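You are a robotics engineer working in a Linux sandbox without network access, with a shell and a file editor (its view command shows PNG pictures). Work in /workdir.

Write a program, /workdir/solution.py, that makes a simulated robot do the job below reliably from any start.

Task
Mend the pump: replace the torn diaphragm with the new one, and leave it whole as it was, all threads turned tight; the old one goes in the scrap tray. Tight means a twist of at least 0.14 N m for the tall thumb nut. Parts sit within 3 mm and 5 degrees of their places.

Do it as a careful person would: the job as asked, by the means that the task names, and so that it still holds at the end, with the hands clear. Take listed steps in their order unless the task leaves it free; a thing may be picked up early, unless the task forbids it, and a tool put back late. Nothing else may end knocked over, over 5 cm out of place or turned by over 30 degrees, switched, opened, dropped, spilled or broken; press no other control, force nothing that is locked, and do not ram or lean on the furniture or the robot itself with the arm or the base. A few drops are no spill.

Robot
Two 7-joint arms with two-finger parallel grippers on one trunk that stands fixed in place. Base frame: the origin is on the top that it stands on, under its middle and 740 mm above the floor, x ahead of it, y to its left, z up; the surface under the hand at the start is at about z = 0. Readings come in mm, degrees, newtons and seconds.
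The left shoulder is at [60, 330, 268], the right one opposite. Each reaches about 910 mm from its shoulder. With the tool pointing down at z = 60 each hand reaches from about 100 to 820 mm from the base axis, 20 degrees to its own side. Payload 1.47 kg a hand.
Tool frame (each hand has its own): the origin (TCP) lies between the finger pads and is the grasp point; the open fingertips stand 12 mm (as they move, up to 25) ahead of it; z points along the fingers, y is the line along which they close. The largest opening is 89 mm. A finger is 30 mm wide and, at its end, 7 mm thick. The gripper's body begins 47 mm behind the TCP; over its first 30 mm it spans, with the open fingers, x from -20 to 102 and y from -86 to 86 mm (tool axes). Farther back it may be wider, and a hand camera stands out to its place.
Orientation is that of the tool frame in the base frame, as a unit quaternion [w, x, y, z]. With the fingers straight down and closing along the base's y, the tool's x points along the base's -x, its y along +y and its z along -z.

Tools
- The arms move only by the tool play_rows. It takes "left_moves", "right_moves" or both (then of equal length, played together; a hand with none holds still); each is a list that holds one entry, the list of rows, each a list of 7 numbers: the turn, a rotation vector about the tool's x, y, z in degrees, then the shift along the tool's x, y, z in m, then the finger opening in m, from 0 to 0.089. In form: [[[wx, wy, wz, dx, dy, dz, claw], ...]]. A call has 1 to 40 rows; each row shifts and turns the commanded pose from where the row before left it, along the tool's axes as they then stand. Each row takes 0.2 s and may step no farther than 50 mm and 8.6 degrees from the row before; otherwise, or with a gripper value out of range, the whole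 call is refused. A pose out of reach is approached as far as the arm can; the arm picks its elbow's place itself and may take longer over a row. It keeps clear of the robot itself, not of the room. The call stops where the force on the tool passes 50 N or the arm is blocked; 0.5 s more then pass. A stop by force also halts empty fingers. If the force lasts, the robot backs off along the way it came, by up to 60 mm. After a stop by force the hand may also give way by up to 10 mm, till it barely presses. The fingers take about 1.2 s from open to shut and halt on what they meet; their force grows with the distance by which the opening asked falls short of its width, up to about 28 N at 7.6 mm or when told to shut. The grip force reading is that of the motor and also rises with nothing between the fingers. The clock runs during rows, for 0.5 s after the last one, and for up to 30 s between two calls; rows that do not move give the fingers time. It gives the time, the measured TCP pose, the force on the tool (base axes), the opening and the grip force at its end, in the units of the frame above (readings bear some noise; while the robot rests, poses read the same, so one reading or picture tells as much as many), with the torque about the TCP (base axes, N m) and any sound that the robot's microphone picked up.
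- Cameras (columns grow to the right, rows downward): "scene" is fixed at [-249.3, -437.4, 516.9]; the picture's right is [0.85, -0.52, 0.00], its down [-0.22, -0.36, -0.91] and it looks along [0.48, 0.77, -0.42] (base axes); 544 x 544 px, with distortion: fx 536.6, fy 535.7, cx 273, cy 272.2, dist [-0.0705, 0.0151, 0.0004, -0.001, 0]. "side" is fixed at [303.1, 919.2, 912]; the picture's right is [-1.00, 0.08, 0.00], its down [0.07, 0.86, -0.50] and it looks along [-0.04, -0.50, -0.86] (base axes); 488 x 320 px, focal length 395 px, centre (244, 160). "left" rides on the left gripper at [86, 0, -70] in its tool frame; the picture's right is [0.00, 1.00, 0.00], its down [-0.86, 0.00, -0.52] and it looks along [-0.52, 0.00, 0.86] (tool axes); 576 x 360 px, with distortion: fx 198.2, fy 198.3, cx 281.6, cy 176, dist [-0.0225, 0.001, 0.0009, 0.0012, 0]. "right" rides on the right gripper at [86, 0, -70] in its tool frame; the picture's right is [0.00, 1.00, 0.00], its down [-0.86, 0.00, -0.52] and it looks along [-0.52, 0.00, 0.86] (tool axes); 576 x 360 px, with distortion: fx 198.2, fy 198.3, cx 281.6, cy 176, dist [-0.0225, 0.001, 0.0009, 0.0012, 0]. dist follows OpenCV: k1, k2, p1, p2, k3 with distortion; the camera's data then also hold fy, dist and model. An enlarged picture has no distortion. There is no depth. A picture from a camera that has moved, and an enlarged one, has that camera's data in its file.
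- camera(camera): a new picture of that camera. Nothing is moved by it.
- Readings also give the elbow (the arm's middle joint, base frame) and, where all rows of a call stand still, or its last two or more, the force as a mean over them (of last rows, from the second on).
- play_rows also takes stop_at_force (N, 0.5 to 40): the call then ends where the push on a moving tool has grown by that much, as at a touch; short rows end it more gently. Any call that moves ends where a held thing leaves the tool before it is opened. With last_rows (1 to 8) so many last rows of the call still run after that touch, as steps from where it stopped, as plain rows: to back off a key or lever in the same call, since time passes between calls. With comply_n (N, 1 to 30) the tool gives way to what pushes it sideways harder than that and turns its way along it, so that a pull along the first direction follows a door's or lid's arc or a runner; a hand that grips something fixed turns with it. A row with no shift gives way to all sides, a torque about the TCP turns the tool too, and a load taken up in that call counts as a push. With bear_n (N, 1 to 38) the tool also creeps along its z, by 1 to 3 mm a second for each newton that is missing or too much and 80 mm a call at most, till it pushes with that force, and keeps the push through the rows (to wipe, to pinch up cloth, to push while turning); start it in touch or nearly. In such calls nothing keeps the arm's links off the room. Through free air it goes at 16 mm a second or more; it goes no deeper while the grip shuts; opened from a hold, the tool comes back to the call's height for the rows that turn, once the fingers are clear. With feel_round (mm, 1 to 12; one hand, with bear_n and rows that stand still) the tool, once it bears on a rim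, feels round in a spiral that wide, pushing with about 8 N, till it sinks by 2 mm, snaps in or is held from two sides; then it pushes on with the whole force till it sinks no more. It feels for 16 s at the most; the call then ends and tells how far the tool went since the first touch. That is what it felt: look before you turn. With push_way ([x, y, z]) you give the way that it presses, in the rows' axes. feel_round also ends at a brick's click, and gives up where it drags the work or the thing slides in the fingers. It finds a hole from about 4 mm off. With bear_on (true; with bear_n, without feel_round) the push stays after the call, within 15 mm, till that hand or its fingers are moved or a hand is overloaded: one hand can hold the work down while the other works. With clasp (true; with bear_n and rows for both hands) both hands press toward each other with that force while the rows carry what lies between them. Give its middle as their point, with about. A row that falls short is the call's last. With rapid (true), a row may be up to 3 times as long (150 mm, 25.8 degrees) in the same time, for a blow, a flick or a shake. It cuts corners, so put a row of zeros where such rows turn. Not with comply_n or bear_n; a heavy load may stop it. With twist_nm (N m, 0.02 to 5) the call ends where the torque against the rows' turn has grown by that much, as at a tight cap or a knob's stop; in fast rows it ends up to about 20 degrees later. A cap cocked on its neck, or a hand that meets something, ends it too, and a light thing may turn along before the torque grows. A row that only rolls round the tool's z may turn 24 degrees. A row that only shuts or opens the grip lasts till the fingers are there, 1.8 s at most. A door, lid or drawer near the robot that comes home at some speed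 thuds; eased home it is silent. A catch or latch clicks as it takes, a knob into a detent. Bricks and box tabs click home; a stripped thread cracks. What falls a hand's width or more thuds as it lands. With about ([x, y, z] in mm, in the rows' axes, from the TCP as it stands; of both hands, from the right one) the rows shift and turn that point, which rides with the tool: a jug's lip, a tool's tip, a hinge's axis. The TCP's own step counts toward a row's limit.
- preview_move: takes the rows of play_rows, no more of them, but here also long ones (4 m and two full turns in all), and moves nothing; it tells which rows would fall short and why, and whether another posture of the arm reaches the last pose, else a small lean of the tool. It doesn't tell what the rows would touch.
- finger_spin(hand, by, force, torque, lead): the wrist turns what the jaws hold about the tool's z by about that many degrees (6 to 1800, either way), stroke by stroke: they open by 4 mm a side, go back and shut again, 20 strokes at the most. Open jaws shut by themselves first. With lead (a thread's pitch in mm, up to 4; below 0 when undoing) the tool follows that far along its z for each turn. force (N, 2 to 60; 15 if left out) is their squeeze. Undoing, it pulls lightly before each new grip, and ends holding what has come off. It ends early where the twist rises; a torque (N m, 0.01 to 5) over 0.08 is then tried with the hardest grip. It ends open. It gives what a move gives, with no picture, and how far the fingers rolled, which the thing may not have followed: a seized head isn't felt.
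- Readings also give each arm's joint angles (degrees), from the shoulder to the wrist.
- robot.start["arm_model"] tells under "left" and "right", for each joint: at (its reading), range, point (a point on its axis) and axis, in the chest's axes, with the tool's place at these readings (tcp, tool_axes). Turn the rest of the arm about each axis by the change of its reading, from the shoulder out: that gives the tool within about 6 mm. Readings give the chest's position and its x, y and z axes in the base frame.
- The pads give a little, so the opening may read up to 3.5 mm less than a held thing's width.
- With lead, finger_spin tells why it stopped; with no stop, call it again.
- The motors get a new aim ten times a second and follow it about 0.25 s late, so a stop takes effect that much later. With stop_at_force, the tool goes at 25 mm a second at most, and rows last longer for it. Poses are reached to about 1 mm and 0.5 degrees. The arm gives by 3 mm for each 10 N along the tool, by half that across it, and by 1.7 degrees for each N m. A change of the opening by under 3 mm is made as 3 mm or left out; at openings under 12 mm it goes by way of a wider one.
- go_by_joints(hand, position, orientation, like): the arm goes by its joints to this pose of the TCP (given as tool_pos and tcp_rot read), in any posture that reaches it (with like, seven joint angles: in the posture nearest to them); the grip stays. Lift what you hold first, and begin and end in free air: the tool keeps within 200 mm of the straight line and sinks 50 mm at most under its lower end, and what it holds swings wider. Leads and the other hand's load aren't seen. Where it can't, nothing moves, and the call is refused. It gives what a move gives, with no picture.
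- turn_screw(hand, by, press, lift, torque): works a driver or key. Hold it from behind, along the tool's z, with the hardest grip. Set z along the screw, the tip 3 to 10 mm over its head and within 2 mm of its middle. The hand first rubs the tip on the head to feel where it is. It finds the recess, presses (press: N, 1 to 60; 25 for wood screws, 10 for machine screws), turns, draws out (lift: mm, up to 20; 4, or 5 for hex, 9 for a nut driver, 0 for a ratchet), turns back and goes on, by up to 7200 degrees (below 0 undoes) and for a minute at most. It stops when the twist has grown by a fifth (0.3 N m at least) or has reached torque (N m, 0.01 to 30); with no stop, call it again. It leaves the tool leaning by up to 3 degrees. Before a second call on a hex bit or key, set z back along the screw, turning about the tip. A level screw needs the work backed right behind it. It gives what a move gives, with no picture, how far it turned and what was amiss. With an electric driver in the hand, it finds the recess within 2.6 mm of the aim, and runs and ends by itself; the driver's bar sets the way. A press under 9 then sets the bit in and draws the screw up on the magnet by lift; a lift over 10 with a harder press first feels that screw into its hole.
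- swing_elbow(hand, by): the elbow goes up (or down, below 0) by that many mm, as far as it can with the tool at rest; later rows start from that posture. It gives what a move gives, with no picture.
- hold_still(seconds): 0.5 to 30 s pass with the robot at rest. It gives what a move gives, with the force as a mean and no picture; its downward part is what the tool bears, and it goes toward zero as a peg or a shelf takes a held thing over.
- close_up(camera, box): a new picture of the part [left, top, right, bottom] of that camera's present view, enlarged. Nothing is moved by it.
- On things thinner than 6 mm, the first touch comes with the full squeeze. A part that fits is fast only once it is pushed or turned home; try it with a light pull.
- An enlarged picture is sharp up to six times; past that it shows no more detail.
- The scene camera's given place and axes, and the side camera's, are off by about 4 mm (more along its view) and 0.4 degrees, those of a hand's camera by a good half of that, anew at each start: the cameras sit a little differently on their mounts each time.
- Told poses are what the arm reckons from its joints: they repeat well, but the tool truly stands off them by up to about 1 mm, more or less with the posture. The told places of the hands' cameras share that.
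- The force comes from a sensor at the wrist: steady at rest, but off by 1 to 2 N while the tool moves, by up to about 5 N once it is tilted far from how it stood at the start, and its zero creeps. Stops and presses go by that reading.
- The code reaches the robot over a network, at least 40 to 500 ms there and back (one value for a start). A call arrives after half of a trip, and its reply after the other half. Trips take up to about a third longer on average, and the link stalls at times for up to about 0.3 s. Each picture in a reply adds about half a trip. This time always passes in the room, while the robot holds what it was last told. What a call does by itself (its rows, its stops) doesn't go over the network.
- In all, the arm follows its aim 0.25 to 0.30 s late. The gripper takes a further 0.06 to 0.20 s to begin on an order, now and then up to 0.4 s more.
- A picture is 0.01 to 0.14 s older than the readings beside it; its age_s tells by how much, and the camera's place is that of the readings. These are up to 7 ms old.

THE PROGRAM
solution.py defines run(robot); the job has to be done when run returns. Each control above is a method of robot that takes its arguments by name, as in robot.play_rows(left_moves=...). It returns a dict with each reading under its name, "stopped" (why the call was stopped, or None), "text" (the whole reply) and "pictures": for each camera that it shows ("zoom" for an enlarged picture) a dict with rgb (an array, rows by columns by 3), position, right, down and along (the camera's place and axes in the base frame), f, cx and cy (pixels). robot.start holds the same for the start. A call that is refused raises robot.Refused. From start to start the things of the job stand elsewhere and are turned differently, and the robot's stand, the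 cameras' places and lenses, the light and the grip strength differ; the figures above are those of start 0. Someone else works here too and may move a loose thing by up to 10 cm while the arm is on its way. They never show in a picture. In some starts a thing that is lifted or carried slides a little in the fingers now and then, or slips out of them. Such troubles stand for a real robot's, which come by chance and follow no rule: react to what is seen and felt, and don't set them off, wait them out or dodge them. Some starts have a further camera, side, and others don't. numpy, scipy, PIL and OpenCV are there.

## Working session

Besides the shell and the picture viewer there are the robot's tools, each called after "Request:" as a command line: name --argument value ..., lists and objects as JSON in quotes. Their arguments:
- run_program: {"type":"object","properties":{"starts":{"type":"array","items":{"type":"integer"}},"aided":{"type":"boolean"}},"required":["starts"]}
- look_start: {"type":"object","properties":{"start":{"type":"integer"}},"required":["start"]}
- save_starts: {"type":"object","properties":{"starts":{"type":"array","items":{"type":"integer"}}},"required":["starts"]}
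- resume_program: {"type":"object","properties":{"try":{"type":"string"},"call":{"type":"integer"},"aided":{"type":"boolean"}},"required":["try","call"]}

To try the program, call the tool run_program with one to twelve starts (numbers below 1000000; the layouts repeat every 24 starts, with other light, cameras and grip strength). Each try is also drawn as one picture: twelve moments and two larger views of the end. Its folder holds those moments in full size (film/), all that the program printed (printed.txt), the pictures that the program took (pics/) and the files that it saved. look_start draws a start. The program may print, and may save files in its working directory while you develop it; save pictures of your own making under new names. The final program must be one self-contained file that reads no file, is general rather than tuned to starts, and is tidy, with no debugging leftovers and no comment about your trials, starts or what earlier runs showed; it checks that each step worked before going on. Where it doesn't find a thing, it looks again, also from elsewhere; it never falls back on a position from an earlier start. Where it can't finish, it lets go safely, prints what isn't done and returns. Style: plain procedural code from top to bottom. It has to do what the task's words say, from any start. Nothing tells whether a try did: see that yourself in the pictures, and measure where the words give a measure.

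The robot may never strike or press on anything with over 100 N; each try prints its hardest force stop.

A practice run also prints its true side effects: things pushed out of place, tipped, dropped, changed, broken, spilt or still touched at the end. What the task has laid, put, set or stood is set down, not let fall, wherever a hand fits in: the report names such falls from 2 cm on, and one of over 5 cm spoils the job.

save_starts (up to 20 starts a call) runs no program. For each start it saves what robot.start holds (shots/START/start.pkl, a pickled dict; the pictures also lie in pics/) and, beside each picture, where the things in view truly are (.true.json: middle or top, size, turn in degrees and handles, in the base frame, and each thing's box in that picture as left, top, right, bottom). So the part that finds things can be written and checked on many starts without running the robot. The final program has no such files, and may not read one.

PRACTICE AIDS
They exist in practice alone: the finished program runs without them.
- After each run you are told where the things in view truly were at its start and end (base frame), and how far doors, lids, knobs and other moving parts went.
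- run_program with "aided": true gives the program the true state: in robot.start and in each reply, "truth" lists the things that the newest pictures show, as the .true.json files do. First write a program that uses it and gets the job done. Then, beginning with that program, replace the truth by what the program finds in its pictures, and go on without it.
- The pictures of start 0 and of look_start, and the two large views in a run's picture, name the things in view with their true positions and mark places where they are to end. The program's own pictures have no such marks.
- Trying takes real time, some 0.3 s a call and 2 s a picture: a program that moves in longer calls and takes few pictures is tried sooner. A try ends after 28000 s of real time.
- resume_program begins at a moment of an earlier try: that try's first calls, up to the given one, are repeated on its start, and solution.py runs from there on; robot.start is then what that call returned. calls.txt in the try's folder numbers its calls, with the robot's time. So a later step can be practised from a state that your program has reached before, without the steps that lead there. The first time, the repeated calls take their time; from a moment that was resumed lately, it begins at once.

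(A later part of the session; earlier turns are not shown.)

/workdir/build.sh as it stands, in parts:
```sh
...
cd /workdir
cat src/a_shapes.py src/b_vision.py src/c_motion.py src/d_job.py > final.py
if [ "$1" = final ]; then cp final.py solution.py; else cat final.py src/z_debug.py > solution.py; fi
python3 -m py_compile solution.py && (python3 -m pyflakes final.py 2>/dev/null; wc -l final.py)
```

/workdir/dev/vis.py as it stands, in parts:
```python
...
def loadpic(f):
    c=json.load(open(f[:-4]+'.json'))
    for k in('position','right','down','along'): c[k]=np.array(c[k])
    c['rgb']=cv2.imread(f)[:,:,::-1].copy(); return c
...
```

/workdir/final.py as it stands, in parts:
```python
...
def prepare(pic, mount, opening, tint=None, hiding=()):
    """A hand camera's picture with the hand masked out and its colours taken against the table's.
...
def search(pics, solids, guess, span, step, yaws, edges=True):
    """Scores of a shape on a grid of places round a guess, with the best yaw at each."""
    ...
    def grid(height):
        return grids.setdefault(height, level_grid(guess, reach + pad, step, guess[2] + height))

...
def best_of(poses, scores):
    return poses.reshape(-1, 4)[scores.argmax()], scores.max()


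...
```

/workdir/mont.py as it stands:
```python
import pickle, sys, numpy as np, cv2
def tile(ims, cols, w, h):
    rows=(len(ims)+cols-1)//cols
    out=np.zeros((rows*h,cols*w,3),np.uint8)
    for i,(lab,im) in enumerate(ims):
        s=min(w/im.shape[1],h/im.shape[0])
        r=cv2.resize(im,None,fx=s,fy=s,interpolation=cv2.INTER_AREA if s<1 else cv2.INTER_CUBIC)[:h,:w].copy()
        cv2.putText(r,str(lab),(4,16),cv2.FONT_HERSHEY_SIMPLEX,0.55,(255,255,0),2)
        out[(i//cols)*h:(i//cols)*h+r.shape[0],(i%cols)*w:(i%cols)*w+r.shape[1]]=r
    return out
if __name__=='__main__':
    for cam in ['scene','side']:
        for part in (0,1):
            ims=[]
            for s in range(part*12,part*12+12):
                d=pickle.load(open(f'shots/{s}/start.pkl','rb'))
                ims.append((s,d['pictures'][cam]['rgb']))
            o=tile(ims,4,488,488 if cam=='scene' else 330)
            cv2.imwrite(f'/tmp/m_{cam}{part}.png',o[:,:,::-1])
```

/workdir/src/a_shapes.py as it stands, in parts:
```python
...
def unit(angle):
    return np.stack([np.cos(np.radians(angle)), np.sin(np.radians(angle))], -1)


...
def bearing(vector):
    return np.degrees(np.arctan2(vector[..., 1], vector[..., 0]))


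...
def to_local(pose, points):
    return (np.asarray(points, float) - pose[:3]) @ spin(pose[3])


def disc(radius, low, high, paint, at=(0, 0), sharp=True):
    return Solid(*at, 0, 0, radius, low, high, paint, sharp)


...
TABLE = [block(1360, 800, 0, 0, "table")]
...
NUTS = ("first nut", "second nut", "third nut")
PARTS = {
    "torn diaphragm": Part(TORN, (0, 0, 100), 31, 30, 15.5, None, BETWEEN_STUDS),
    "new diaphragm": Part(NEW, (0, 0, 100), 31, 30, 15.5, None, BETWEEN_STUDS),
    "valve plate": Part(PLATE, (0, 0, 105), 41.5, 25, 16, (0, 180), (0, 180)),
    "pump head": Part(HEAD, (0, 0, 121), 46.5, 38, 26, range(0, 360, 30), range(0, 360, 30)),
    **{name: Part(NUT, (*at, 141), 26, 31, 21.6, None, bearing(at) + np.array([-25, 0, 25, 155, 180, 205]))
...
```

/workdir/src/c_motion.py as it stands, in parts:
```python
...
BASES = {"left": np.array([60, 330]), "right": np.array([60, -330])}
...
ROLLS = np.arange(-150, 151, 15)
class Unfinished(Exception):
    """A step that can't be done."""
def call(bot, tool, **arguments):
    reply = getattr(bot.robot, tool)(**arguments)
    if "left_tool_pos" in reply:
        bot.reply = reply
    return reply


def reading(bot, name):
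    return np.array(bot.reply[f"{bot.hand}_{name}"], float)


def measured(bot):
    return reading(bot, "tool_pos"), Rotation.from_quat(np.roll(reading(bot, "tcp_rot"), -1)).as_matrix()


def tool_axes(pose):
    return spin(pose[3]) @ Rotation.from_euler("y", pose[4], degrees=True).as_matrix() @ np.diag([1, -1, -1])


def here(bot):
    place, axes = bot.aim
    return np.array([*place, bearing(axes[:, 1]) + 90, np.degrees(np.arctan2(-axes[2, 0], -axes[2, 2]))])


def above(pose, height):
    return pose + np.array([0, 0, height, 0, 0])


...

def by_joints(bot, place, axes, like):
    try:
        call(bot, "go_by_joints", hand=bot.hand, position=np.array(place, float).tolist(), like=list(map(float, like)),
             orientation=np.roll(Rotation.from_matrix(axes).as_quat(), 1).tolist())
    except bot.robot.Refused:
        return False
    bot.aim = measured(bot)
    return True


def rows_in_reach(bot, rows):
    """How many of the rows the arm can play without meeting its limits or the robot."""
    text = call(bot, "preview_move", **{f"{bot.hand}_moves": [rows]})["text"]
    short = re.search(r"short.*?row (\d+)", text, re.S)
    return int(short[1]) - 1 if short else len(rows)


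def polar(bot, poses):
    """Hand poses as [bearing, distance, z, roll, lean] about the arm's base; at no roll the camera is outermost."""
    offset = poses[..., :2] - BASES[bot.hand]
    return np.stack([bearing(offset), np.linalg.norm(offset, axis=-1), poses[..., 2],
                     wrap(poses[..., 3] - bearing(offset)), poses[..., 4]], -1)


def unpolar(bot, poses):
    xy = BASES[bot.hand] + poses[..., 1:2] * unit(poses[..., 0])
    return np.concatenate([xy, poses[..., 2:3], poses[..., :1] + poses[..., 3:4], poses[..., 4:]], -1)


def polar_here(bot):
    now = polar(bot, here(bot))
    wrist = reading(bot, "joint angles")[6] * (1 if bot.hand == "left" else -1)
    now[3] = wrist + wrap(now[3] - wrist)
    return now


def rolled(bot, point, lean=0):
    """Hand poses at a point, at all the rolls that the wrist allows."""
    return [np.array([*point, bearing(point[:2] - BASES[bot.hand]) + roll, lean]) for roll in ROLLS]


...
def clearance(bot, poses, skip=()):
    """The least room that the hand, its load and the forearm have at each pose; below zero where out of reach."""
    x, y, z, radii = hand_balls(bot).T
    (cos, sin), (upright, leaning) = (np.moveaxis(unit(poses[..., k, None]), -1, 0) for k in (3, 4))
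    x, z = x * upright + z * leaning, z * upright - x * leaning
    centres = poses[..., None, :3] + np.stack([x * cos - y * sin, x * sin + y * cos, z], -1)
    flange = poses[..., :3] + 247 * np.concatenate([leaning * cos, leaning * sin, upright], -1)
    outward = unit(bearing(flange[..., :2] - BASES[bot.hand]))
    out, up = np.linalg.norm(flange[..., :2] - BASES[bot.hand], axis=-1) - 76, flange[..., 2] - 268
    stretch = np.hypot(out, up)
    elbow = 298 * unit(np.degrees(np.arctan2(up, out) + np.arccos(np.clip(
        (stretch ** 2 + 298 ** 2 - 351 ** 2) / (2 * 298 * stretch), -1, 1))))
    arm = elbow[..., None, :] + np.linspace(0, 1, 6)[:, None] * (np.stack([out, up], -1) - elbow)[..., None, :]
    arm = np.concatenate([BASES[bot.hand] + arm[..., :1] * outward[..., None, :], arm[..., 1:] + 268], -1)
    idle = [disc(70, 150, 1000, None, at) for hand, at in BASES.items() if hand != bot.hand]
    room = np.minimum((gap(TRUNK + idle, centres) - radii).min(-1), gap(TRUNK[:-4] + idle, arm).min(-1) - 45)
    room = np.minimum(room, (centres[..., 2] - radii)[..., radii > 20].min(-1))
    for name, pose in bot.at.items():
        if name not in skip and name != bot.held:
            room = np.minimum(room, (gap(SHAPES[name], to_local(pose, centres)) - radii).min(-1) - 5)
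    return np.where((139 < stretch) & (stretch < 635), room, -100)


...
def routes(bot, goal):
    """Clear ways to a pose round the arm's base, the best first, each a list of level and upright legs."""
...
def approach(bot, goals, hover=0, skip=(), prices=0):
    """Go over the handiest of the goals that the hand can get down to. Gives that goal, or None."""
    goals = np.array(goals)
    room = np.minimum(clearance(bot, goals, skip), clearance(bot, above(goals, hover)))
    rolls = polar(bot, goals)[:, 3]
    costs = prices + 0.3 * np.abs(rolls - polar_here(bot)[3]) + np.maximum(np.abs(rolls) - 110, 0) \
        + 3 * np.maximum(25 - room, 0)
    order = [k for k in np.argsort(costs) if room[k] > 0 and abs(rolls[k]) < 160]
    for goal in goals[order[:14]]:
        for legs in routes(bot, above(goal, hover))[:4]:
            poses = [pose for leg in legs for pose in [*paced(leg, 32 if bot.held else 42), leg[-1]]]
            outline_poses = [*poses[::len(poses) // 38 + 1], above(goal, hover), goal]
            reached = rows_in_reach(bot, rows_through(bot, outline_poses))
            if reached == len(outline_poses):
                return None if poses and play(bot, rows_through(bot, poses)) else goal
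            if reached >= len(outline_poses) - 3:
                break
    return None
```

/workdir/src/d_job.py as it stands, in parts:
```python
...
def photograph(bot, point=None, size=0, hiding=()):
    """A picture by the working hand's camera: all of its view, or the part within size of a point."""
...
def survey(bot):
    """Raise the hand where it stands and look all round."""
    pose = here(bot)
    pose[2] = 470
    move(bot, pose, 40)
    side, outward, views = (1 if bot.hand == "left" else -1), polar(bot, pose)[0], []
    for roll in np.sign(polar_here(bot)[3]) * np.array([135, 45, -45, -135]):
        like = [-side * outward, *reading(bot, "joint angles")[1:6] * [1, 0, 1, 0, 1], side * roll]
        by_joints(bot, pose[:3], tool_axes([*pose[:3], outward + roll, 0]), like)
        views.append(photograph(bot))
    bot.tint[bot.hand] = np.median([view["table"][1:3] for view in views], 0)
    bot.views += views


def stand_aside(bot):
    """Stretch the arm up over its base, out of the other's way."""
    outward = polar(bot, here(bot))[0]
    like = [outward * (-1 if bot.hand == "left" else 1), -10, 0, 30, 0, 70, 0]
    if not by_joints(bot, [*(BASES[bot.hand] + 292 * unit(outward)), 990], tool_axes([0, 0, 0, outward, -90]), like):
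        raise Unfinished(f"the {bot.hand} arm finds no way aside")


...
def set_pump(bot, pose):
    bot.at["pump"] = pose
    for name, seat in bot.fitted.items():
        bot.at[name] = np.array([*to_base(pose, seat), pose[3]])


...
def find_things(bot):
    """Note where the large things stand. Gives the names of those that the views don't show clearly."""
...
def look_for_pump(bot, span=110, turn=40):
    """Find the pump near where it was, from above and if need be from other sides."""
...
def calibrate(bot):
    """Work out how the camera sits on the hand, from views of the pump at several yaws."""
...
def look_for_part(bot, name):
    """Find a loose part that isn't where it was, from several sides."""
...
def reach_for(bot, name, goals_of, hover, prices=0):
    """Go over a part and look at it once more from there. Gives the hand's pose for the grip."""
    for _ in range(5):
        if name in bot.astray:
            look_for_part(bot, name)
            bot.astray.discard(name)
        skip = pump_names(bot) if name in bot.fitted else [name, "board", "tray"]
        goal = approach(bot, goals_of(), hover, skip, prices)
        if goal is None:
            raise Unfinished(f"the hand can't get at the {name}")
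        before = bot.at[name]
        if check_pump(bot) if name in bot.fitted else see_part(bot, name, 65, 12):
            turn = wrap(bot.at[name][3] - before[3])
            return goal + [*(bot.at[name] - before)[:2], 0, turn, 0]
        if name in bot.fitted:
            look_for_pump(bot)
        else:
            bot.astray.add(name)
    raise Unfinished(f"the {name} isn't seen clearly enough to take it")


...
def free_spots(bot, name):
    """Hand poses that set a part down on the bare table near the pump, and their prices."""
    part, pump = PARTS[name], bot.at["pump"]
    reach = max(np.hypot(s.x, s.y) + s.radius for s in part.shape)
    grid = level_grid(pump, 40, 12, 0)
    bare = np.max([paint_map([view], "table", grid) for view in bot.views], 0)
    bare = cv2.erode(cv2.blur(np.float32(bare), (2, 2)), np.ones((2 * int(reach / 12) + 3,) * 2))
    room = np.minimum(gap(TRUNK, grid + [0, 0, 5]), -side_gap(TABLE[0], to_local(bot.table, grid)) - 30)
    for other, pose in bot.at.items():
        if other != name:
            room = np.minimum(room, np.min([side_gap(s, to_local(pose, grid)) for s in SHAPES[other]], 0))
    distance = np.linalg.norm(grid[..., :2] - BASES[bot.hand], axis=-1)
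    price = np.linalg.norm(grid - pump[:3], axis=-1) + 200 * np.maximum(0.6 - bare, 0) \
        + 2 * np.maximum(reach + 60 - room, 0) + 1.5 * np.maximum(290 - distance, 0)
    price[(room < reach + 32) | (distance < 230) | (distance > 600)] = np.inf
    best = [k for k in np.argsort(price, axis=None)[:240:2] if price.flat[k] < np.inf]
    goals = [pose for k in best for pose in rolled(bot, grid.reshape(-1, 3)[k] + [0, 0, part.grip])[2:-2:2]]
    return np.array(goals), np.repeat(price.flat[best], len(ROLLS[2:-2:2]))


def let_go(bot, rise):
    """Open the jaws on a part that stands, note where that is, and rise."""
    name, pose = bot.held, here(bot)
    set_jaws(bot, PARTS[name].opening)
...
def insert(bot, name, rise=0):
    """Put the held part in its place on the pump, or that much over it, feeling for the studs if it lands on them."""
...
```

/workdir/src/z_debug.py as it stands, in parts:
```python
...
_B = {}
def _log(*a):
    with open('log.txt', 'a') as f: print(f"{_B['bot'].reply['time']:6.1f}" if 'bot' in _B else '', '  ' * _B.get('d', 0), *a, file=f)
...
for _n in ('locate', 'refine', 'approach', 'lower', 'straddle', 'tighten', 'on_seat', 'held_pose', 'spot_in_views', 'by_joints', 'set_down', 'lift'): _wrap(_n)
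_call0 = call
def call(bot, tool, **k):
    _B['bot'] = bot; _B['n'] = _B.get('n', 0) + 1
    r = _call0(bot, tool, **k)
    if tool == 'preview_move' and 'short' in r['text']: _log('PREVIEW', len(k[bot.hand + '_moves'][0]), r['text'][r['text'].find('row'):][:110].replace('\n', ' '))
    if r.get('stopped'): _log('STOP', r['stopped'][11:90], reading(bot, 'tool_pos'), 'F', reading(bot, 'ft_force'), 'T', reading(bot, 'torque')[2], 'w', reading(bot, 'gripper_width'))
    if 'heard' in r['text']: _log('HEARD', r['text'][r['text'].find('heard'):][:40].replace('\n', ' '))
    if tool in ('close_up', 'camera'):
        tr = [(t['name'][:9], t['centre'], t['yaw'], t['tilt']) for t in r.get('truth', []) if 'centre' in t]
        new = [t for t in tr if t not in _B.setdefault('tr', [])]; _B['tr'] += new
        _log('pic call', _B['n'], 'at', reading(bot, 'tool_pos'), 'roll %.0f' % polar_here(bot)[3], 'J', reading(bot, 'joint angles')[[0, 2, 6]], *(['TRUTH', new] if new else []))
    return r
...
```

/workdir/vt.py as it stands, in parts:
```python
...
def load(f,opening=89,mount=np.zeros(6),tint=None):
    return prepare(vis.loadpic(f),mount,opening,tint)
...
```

View /tmp/a.png

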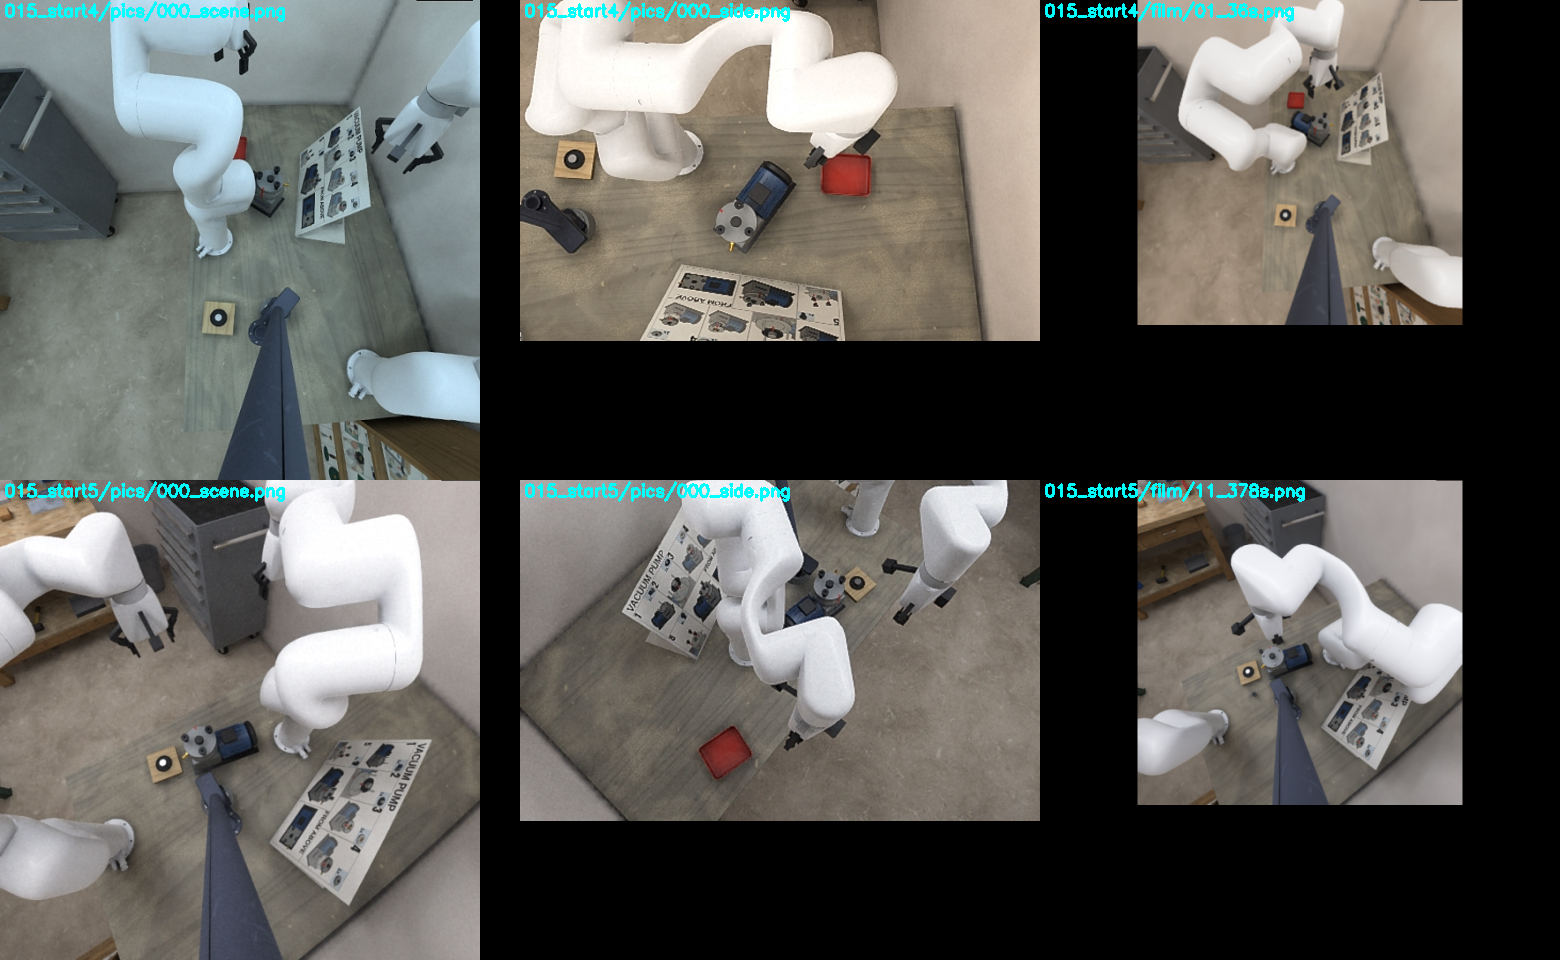

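```bash
cd /workdir && grep -n "spot_in_views\|locate.*110 40" runs/015_start5/log.txt | cut -c1-200; cat > pl.py <<'E'
import sys,json,glob,time,os,pickle
sys.path.insert(0,'dev')
import vis
from mont import tile
exec(''.join(open(f'src/{f}.py').read() for f in ('a_shapes','b_vision','c_motion','d_job')))
np.set_printoptions(suppress=True,precision=1,linewidth=200)
def loadp(f,opening=89,mount=np.zeros(6),tint=None): return prepare(vis.loadpic(f),mount,opening,tint)
def views_of(d,n=8):
    fs=sorted(f for f in glob.glob(d+'/pics/*.png') if ('left' in f[-9:] or 'right' in f[-10:]) and '/000_' not in f)[:n]
    return [loadp(f) for f in fs]
E
cat > /tmp/t.py <<'E'
exec(open('pl.py').read())
bot=SimpleNamespace(views=views_of('runs/015_start5',12),tint={},at={},held=None,astray=set(),hand='right',opening=0,fitted={name: part.seat for name, part in PARTS.items() if name != "new diaphragm"})
print(find_things(bot),bot.table)
set_pump(bot,np.array([157,-40,0,-100.8]))
for n,p in zip(NUTS,[(86,116),(266,-124),(266,-4)]): bot.fitted.pop(n); bot.at[n]=np.array([*p,0,0.])
print(bot.at)
goals,prices=free_spots(bot,'pump head')
print(np.column_stack([goals[::9,:2],prices[::9]])[:12])
bot.held='pump head'; bot.fitted.pop('pump head')
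p=np.array([157,-40,215,79.2,0]); bot.aim=p[:3],tool_axes(p); bot.reply={'right_joint angles':[0,0,0,0,0,0,-8]}
print(clearance(bot,p[None]))
room=clearance(bot,goals); print(room.reshape(-1,9)[:12])
for g in goals[:30:4]: print(g,len(routes(bot,above(g,30))))
E
python3 /tmp/t.py
```

```text
18:  26.0    spot_in_views 10 8 -> ([160. -40.   0.  80.], 0.35) 
19:  26.0    spot_in_views 10 8 -> ([ 230. -620.    0.  256.], 0.60) 
20:  26.0    spot_in_views 7 8 -> ([199. 101.   0. 344.], 0.42) 
21:  26.0    spot_in_views 14 8 -> ([-256. -284.    0.  264.], 0.44) 
26:  36.7      locate [160. -40.   0.  80.] 110 40 -> ([157.98 -42.09  -0.7   79.48], 0.60) 
['leaflet'] [ -60. -280.    0.   90.]
{'pump': array([ 157. ,  -40. ,    0. , -100.8]), 'tray': array([ 230., -620.,    0.,  256.]), 'board': array([199.,  98.,   0., 344.]), 'torn diaphragm': array([ 157. ,  -40. ,  100. , -100.8]), 'valve plate': array([ 157. ,  -40. ,  105. , -100.8]), 'pump head': array([ 157. ,  -40. ,  121. , -100.8]), 'first nut': array([ 86., 116.,   0.,   0.]), 'second nut': array([ 266., -124.,    0.,    0.]), 'third nut': array([266.,  -4.,   0.,   0.]), 'new diaphragm': array([199.,  98.,  18., 344.])}
[[ -35.   164.   300. ]
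 [ -47.   164.   306.7]
 [ -47.   176.   312.1]
 [ -23.   164.   313.5]
 [ -35.   152.   315.4]
 [ -35.   176.   317.1]
 [ -23.   176.   321.3]
 [ -83.   176.   322.9]
 [ -11.   176.   325.1]
 [ -71.   152.   331.2]
 [ -83.   152.   333.4]
 [-107.   152.   333.7]]
[15.2]
[[-17.8 -17.8 -17.8 -17.8 -17.8 -17.8 -17.8 -17.8 -17.8]
 [-23.6 -23.6 -23.6 -23.6 -23.6 -23.6 -23.6 -23.6 -23.6]
 [-18.8 -18.8 -18.8 -18.8 -18.8 -18.8 -18.8 -18.8 -18.8]
 [-11.2 -11.2 -11.2 -11.2 -11.2 -11.2 -11.2 -11.2 -11.2]
 [-24.4 -24.4 -24.4 -24.4 -24.4 -24.4 -24.4 -24.4 -24.4]
 [-13.5 -13.5 -13.5 -13.5 -13.5 -13.5 -13.5 -13.5 -13.5]
 [ -7.3  -7.3  -7.3  -7.3  -7.3  -7.3  -7.3  -7.3  -7.3]
 [-41.5 -41.5 -41.5 -41.5 -41.5 -41.5 -41.5 -41.5 -41.5]
 [ -0.7  -0.7  -0.7  -0.7  -0.7  -0.7  -0.7  -0.7  -0.7]
 [-41.3 -41.3 -41.3 -41.3 -41.3 -41.3 -41.3 -41.3 -41.3]
 [-43.1 -43.1 -43.1 -43.1 -43.1 -43.1 -43.1 -43.1 -43.1]
 [-44.4 -44.4 -44.4 -44.4 -44.4 -44.4 -44.4 -44.4 -44.4]]
[-35.  164.   46.5 -19.1   0. ] 0
[-35.  164.   46.5 100.9   0. ] 0
[-35.  164.   46.5 220.9   0. ] 0
[-47.  164.   46.5  72.2   0. ] 0
[-47.  164.   46.5 192.2   0. ] 0
[-47.  176.   46.5  41.9   0. ] 0
[-47.  176.   46.5 161.9   0. ] 0
[-23.  164.   46.5   9.5   0. ] 6
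```

```bash
cd /workdir && cat > /tmp/t.py <<'E'
exec(open('pl.py').read())
T=json.load(open('truth24.json'))
out={}
for s in range(24):
    d=glob.glob(f'runs/01[34]_start{480+s}')[0]
    v=views_of(d)
    tab,sc=best_of(*search(v, TABLE, np.array([50, 0, 0, 0]), 500, 10, np.arange(0, 180, 1.5)))
    t=T[str(s)]
    lf=t.get('pump leaflet')
    if lf is not None and to_local(tab,[*lf['centre'][:2],0])[1]<0: tab[3]-=180
    L=[to_local(tab,[*BASES[h],0])[:2].round() for h in BASES]
    b=[bearing(v[k]['position'][:2]*0+np.mean([p['position'][:2] for p in v[k:k+4]],0)-BASES[h]).round() for k,h in ((0,'left'),(4,'right'))]
    out[s]=tab.tolist()
    print(s,tab,'bases in table frame',*L,'bearings',b,'board z',t['spares board']['centre'][2] if 'spares board' in t else None, 'leaf',to_local(tab,[*lf['centre'][:2],0])[:2] if lf else None)
json.dump(out,open('tables.json','w'))
E
python3 /tmp/t.py
```

```text
0 [ 340.  180.    0. -135.] bases in table frame [  92. -304.] [559. 163.] bearings [np.float64(89.0), np.float64(57.0)] board z 9.0 leaf [-108.9  123. ]
1 [320. 270.   0. -90.] bases in table frame [ -60. -260.] [ 600. -260.] bearings [np.float64(20.0), np.float64(46.0)] board z 9.0 leaf [-104.  137.]
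2 [-10. 130.   0.  90.] bases in table frame [200. -70.] [-460.  -70.] bearings [np.float64(22.0), np.float64(54.0)] board z 9.0 leaf None
3 [ 350.  180.    0. -135.] bases in table frame [  99. -311.] [566. 156.] bearings [np.float64(12.0), np.float64(45.0)] board z 9.0 leaf [ 43.1 153.4]
4 [ 360.   170.     0.  -133.5] bases in table frame [  90. -328.] [569. 127.] bearings [np.float64(21.0), np.float64(49.0)] board z 9.0 leaf [-85.5 113.3]
5 [ -60. -280.    0.   90.] bases in table frame [ 610. -120.] [ -50. -120.] bearings [np.float64(-50.0), np.float64(-26.0)] board z 9.0 leaf None
6 [ 360.   170.     0.  -133.5] bases in table frame [  90. -328.] [569. 127.] bearings [np.float64(32.0), np.float64(46.0)] board z 9.0 leaf [ 11.9 131.3]
7 [ -10. -180.    0.   90.] bases in table frame [510. -70.] [-150.  -70.] bearings [np.float64(-56.0), np.float64(-14.0)] board z None leaf None
8 [ 320.   130.     0.  -133.5] bases in table frame [  34. -326.] [513. 128.] bearings [np.float64(20.0), np.float64(46.0)] board z 9.0 leaf [-87.2 126.8]
9 [ 280.  100.    0. -135.] bases in table frame [  -7. -318.] [460. 148.] bearings [np.float64(12.0), np.float64(47.0)] board z None leaf [ -7.8 139.3]
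10 [320. 270.   0. -90.] bases in table frame [ -60. -260.] [ 600. -260.] bearings [np.float64(23.0), np.float64(56.0)] board z 9.0 leaf [-16. 157.]
11 [ 360.   170.     0.  -133.5] bases in table frame [  90. -328.] [569. 127.] bearings [np.float64(19.0), np.float64(55.0)] board z 9.0 leaf [ -5.2 127.5]
12 [ 360.  180.    0. -135.] bases in table frame [ 106. -318.] [573. 148.] bearings [np.float64(28.0), np.float64(40.0)] board z 9.0 leaf [ 65.8 109.6]
13 [ 350.   180.     0.  -133.5] bases in table frame [  91. -314.] [570. 141.] bearings [np.float64(17.0), np.float64(55.0)] board z 9.0 leaf [ -7.3 153. ]
14 [320. 270.   0. -90.] bases in table frame [ -60. -260.] [ 600. -260.] bearings [np.float64(24.0), np.float64(40.0)] board z 9.0 leaf [-94. 110.]
15 [ -60. -170.    0.   90.] bases in table frame [ 500. -120.] [-160. -120.] bearings [np.float64(-47.0), np.float64(-18.0)] board z 9.0 leaf None
16 [ -60. -230.    0.   90.] bases in table frame [ 560. -120.] [-100. -120.] bearings [np.float64(-40.0), np.float64(-19.0)] board z 9.0 leaf None
17 [ 350.   170.     0.  -133.5] bases in table frame [  84. -320.] [562. 134.] bearings [np.float64(29.0), np.float64(45.0)] board z 9.0 leaf [-78.6 133.6]
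18 [ 290.   100.     0.  -133.5] bases in table frame [  -9. -325.] [470. 129.] bearings [np.float64(19.0), np.float64(48.0)] board z None leaf [-10.5 111.3]
19 [ 250.   70.    0. -135.] bases in table frame [ -49. -318.] [417. 148.] bearings [np.float64(25.0), np.float64(45.0)] board z None leaf [-17.7 130.8]
20 [ 280.  100.    0. -135.] bases in table frame [  -7. -318.] [460. 148.] bearings [np.float64(16.0), np.float64(47.0)] board z 9.0 leaf [ 57.3 137.9]
21 [ -10. -220.    0.   90.] bases in table frame [550. -70.] [-110.  -70.] bearings [np.float64(-40.0), np.float64(-29.0)] board z 9.0 leaf None
22 [ 360.   170.     0.  -133.5] bases in table frame [  90. -328.] [569. 127.] bearings [np.float64(11.0), np.float64(55.0)] board z 9.0 leaf [ 17.1 111.3]
23 [ 350.  180.    0. -135.] bases in table frame [  99. -311.] [566. 156.] bearings [np.float64(89.0), np.float64(46.0)] board z 9.0 leaf [-14.1 123. ]
```

```bash
cd /workdir && python3 - <<'E'
import re
def sub(f,a,b):
    s=open(f).read(); assert s.count(a)==1,(a,s.count(a)); open(f,'w').write(s.replace(a,b))
D='src/d_job.py'; C='src/c_motion.py'
sub(D,'''    """Stretch the arm up over its base, out of the other's way."""
    outward = polar(bot, here(bot))[0]
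    like = [outward * (-1 if bot.hand == "left" else 1), -10, 0, 30, 0, 70, 0]
    if not by_joints(bot, [*(BASES[bot.hand] + 292 * unit(outward)), 990], tool_axes([0, 0, 0, outward, -90]), like):
        raise Unfinished(f"the {bot.hand} arm finds no way aside")
''','''    """Draw the hand in over its own base, out of the other's way."""
    outward, _, _, roll, _ = polar_here(bot)
    if not by_joints(bot, np.array([outward, 150, 540, roll, 0])):
        raise Unfinished(f"the {bot.hand} arm finds no way aside")
''')
sub(D,'''    side, outward, views = (1 if bot.hand == "left" else -1), polar(bot, pose)[0], []
    for roll in np.sign(polar_here(bot)[3]) * np.array([135, 45, -45, -135]):
        like = [-side * outward, *reading(bot, "joint angles")[1:6] * [1, 0, 1, 0, 1], side * roll]
        by_joints(bot, pose[:3], tool_axes([*pose[:3], outward + roll, 0]), like)
        views.append(photograph(bot))
''','''    pose, views = polar_here(bot), []
    for roll in np.sign(pose[3]) * np.array([135, 45, -45, -135]):
        by_joints(bot, np.array([*pose[:3], roll, 0]))
        views.append(photograph(bot))
''')
sub(C,'''def by_joints(bot, place, axes, like):
    try:
        call(bot, "go_by_joints", hand=bot.hand, position=np.array(place, float).tolist(), like=list(map(float, like)),
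             orientation=np.roll(Rotation.from_matrix(axes).as_quat(), 1).tolist())
''','''def by_joints(bot, goal):
    """Go by the joints to a polar pose, with the arm in one upright plane."""
    pose, side = unpolar(bot, goal), 1 if bot.hand == "left" else -1
    like = reading(bot, "joint angles") * [0, 1, 0, 1, 0, 1, 0] + side * np.array([-goal[0], 0, 0, 0, 0, 0, goal[3]])
    try:
        call(bot, "go_by_joints", hand=bot.hand, position=pose[:3].tolist(), like=like.tolist(),
             orientation=np.roll(Rotation.from_matrix(tool_axes(pose)).as_quat(), 1).tolist())
''')
sub(C,'''def rows_in_reach(bot, rows):''','''def raise_elbow(bot):
    """Rolling the hand lets the elbow drift to the side: bring it back to the top."""
    across = unit(polar(bot, here(bot))[0] + 90)
    if abs((reading(bot, "elbow")[:2] - BASES[bot.hand]) @ across) > 70:
        call(bot, "swing_elbow", hand=bot.hand, by=250)
        bot.aim = measured(bot)


def rows_in_reach(bot, rows):''')
sub(C,'''    goals = np.array(goals)
    room =''','''    raise_elbow(bot)
    goals = np.array(goals)
    room =''')
sub(C,'''    idle = [disc(70, 150, 1000, None, at) for hand, at in BASES.items() if hand != bot.hand]
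''','''    other = "right" if bot.hand == "left" else "left"
    *at, height = bot.reply[f"{other}_tool_pos"]
    idle = [disc(70, 150, 1000, None, BASES[other]), disc(100, height - 20, 1000, None, at)]
''')
sub(D,'''    price[(room < reach + 32) | (distance < 230) | (distance > 600)] = np.inf
    best = [k for k in np.argsort(price, axis=None)[:240:2] if price.flat[k] < np.inf]
    goals = [pose for k in best for pose in rolled(bot, grid.reshape(-1, 3)[k] + [0, 0, part.grip])[2:-2:2]]
    return np.array(goals), np.repeat(price.flat[best], len(ROLLS[2:-2:2]))
''','''    price[(room < reach + 32) | (distance < 230) | (distance > 600)] = np.inf
    goals, prices = [], []
    while price.min() < np.inf and len(goals) < 1000:
        spot = grid.reshape(-1, 3)[price.argmin()]
        goals += rolled(bot, spot + [0, 0, part.grip])[3:-3:2]
        prices += [price.min()] * (len(goals) - len(prices))
        price[np.linalg.norm(grid - spot, axis=-1) < 35] = np.inf
    return np.array(goals), np.array(prices)
''')
sub(D,'''    look_for_pump(bot)
    calibrate(bot)
''','''    look_for_pump(bot)
    calibrate(bot)
    look_for_part(bot, "new diaphragm")
''')
Z='src/z_debug.py'
sub(Z,"'J', reading(bot, 'joint angles')[[0, 2, 6]],","'elb %.0f' % ((reading(bot, 'elbow')[:2] - BASES[bot.hand]) @ unit(polar(bot, here(bot))[0] + 90)),")
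sub(Z,"    if 'heard' in r['text']","    if tool == 'swing_elbow': _log('SWING ->', reading(bot, 'elbow'), reading(bot, 'joint angles'))\n    if 'heard' in r['text']")
sub(Z,"_call0 = call","""_approach0 = approach
def approach(bot, *a, **k):
    r = _approach0(bot, *a, **k)
    if r is None:
        _B['k'] = _B.get('k', 0) + 1
        if _B['k'] < 4: _pk.dump(({n: v for n, v in vars(bot).items() if n not in ('robot', 'views', 'picture', 'reply')}, {n: v for n, v in bot.reply.items() if n != 'pictures'}, a, k), open(f"fail{_B['k']}.pkl", 'wb'))
    return r
_holding0 = holding
def holding(bot):
    name = bot.held; r = _holding0(bot)
    if name and not r: _log('LOST', name, here(bot))
    return r
_call0 = call""")
E
./build.sh && python3 -c "import solution" && cat build.sh
```

```text
1241 final.py
#!/bin/sh
cd /workdir
cat src/a_shapes.py src/b_vision.py src/c_motion.py src/d_job.py > final.py
if [ "$1" = final ]; then cp final.py solution.py; else cat final.py src/z_debug.py > solution.py; fi
python3 -m py_compile solution.py && (python3 -m pyflakes final.py 2>/dev/null; wc -l final.py)
```

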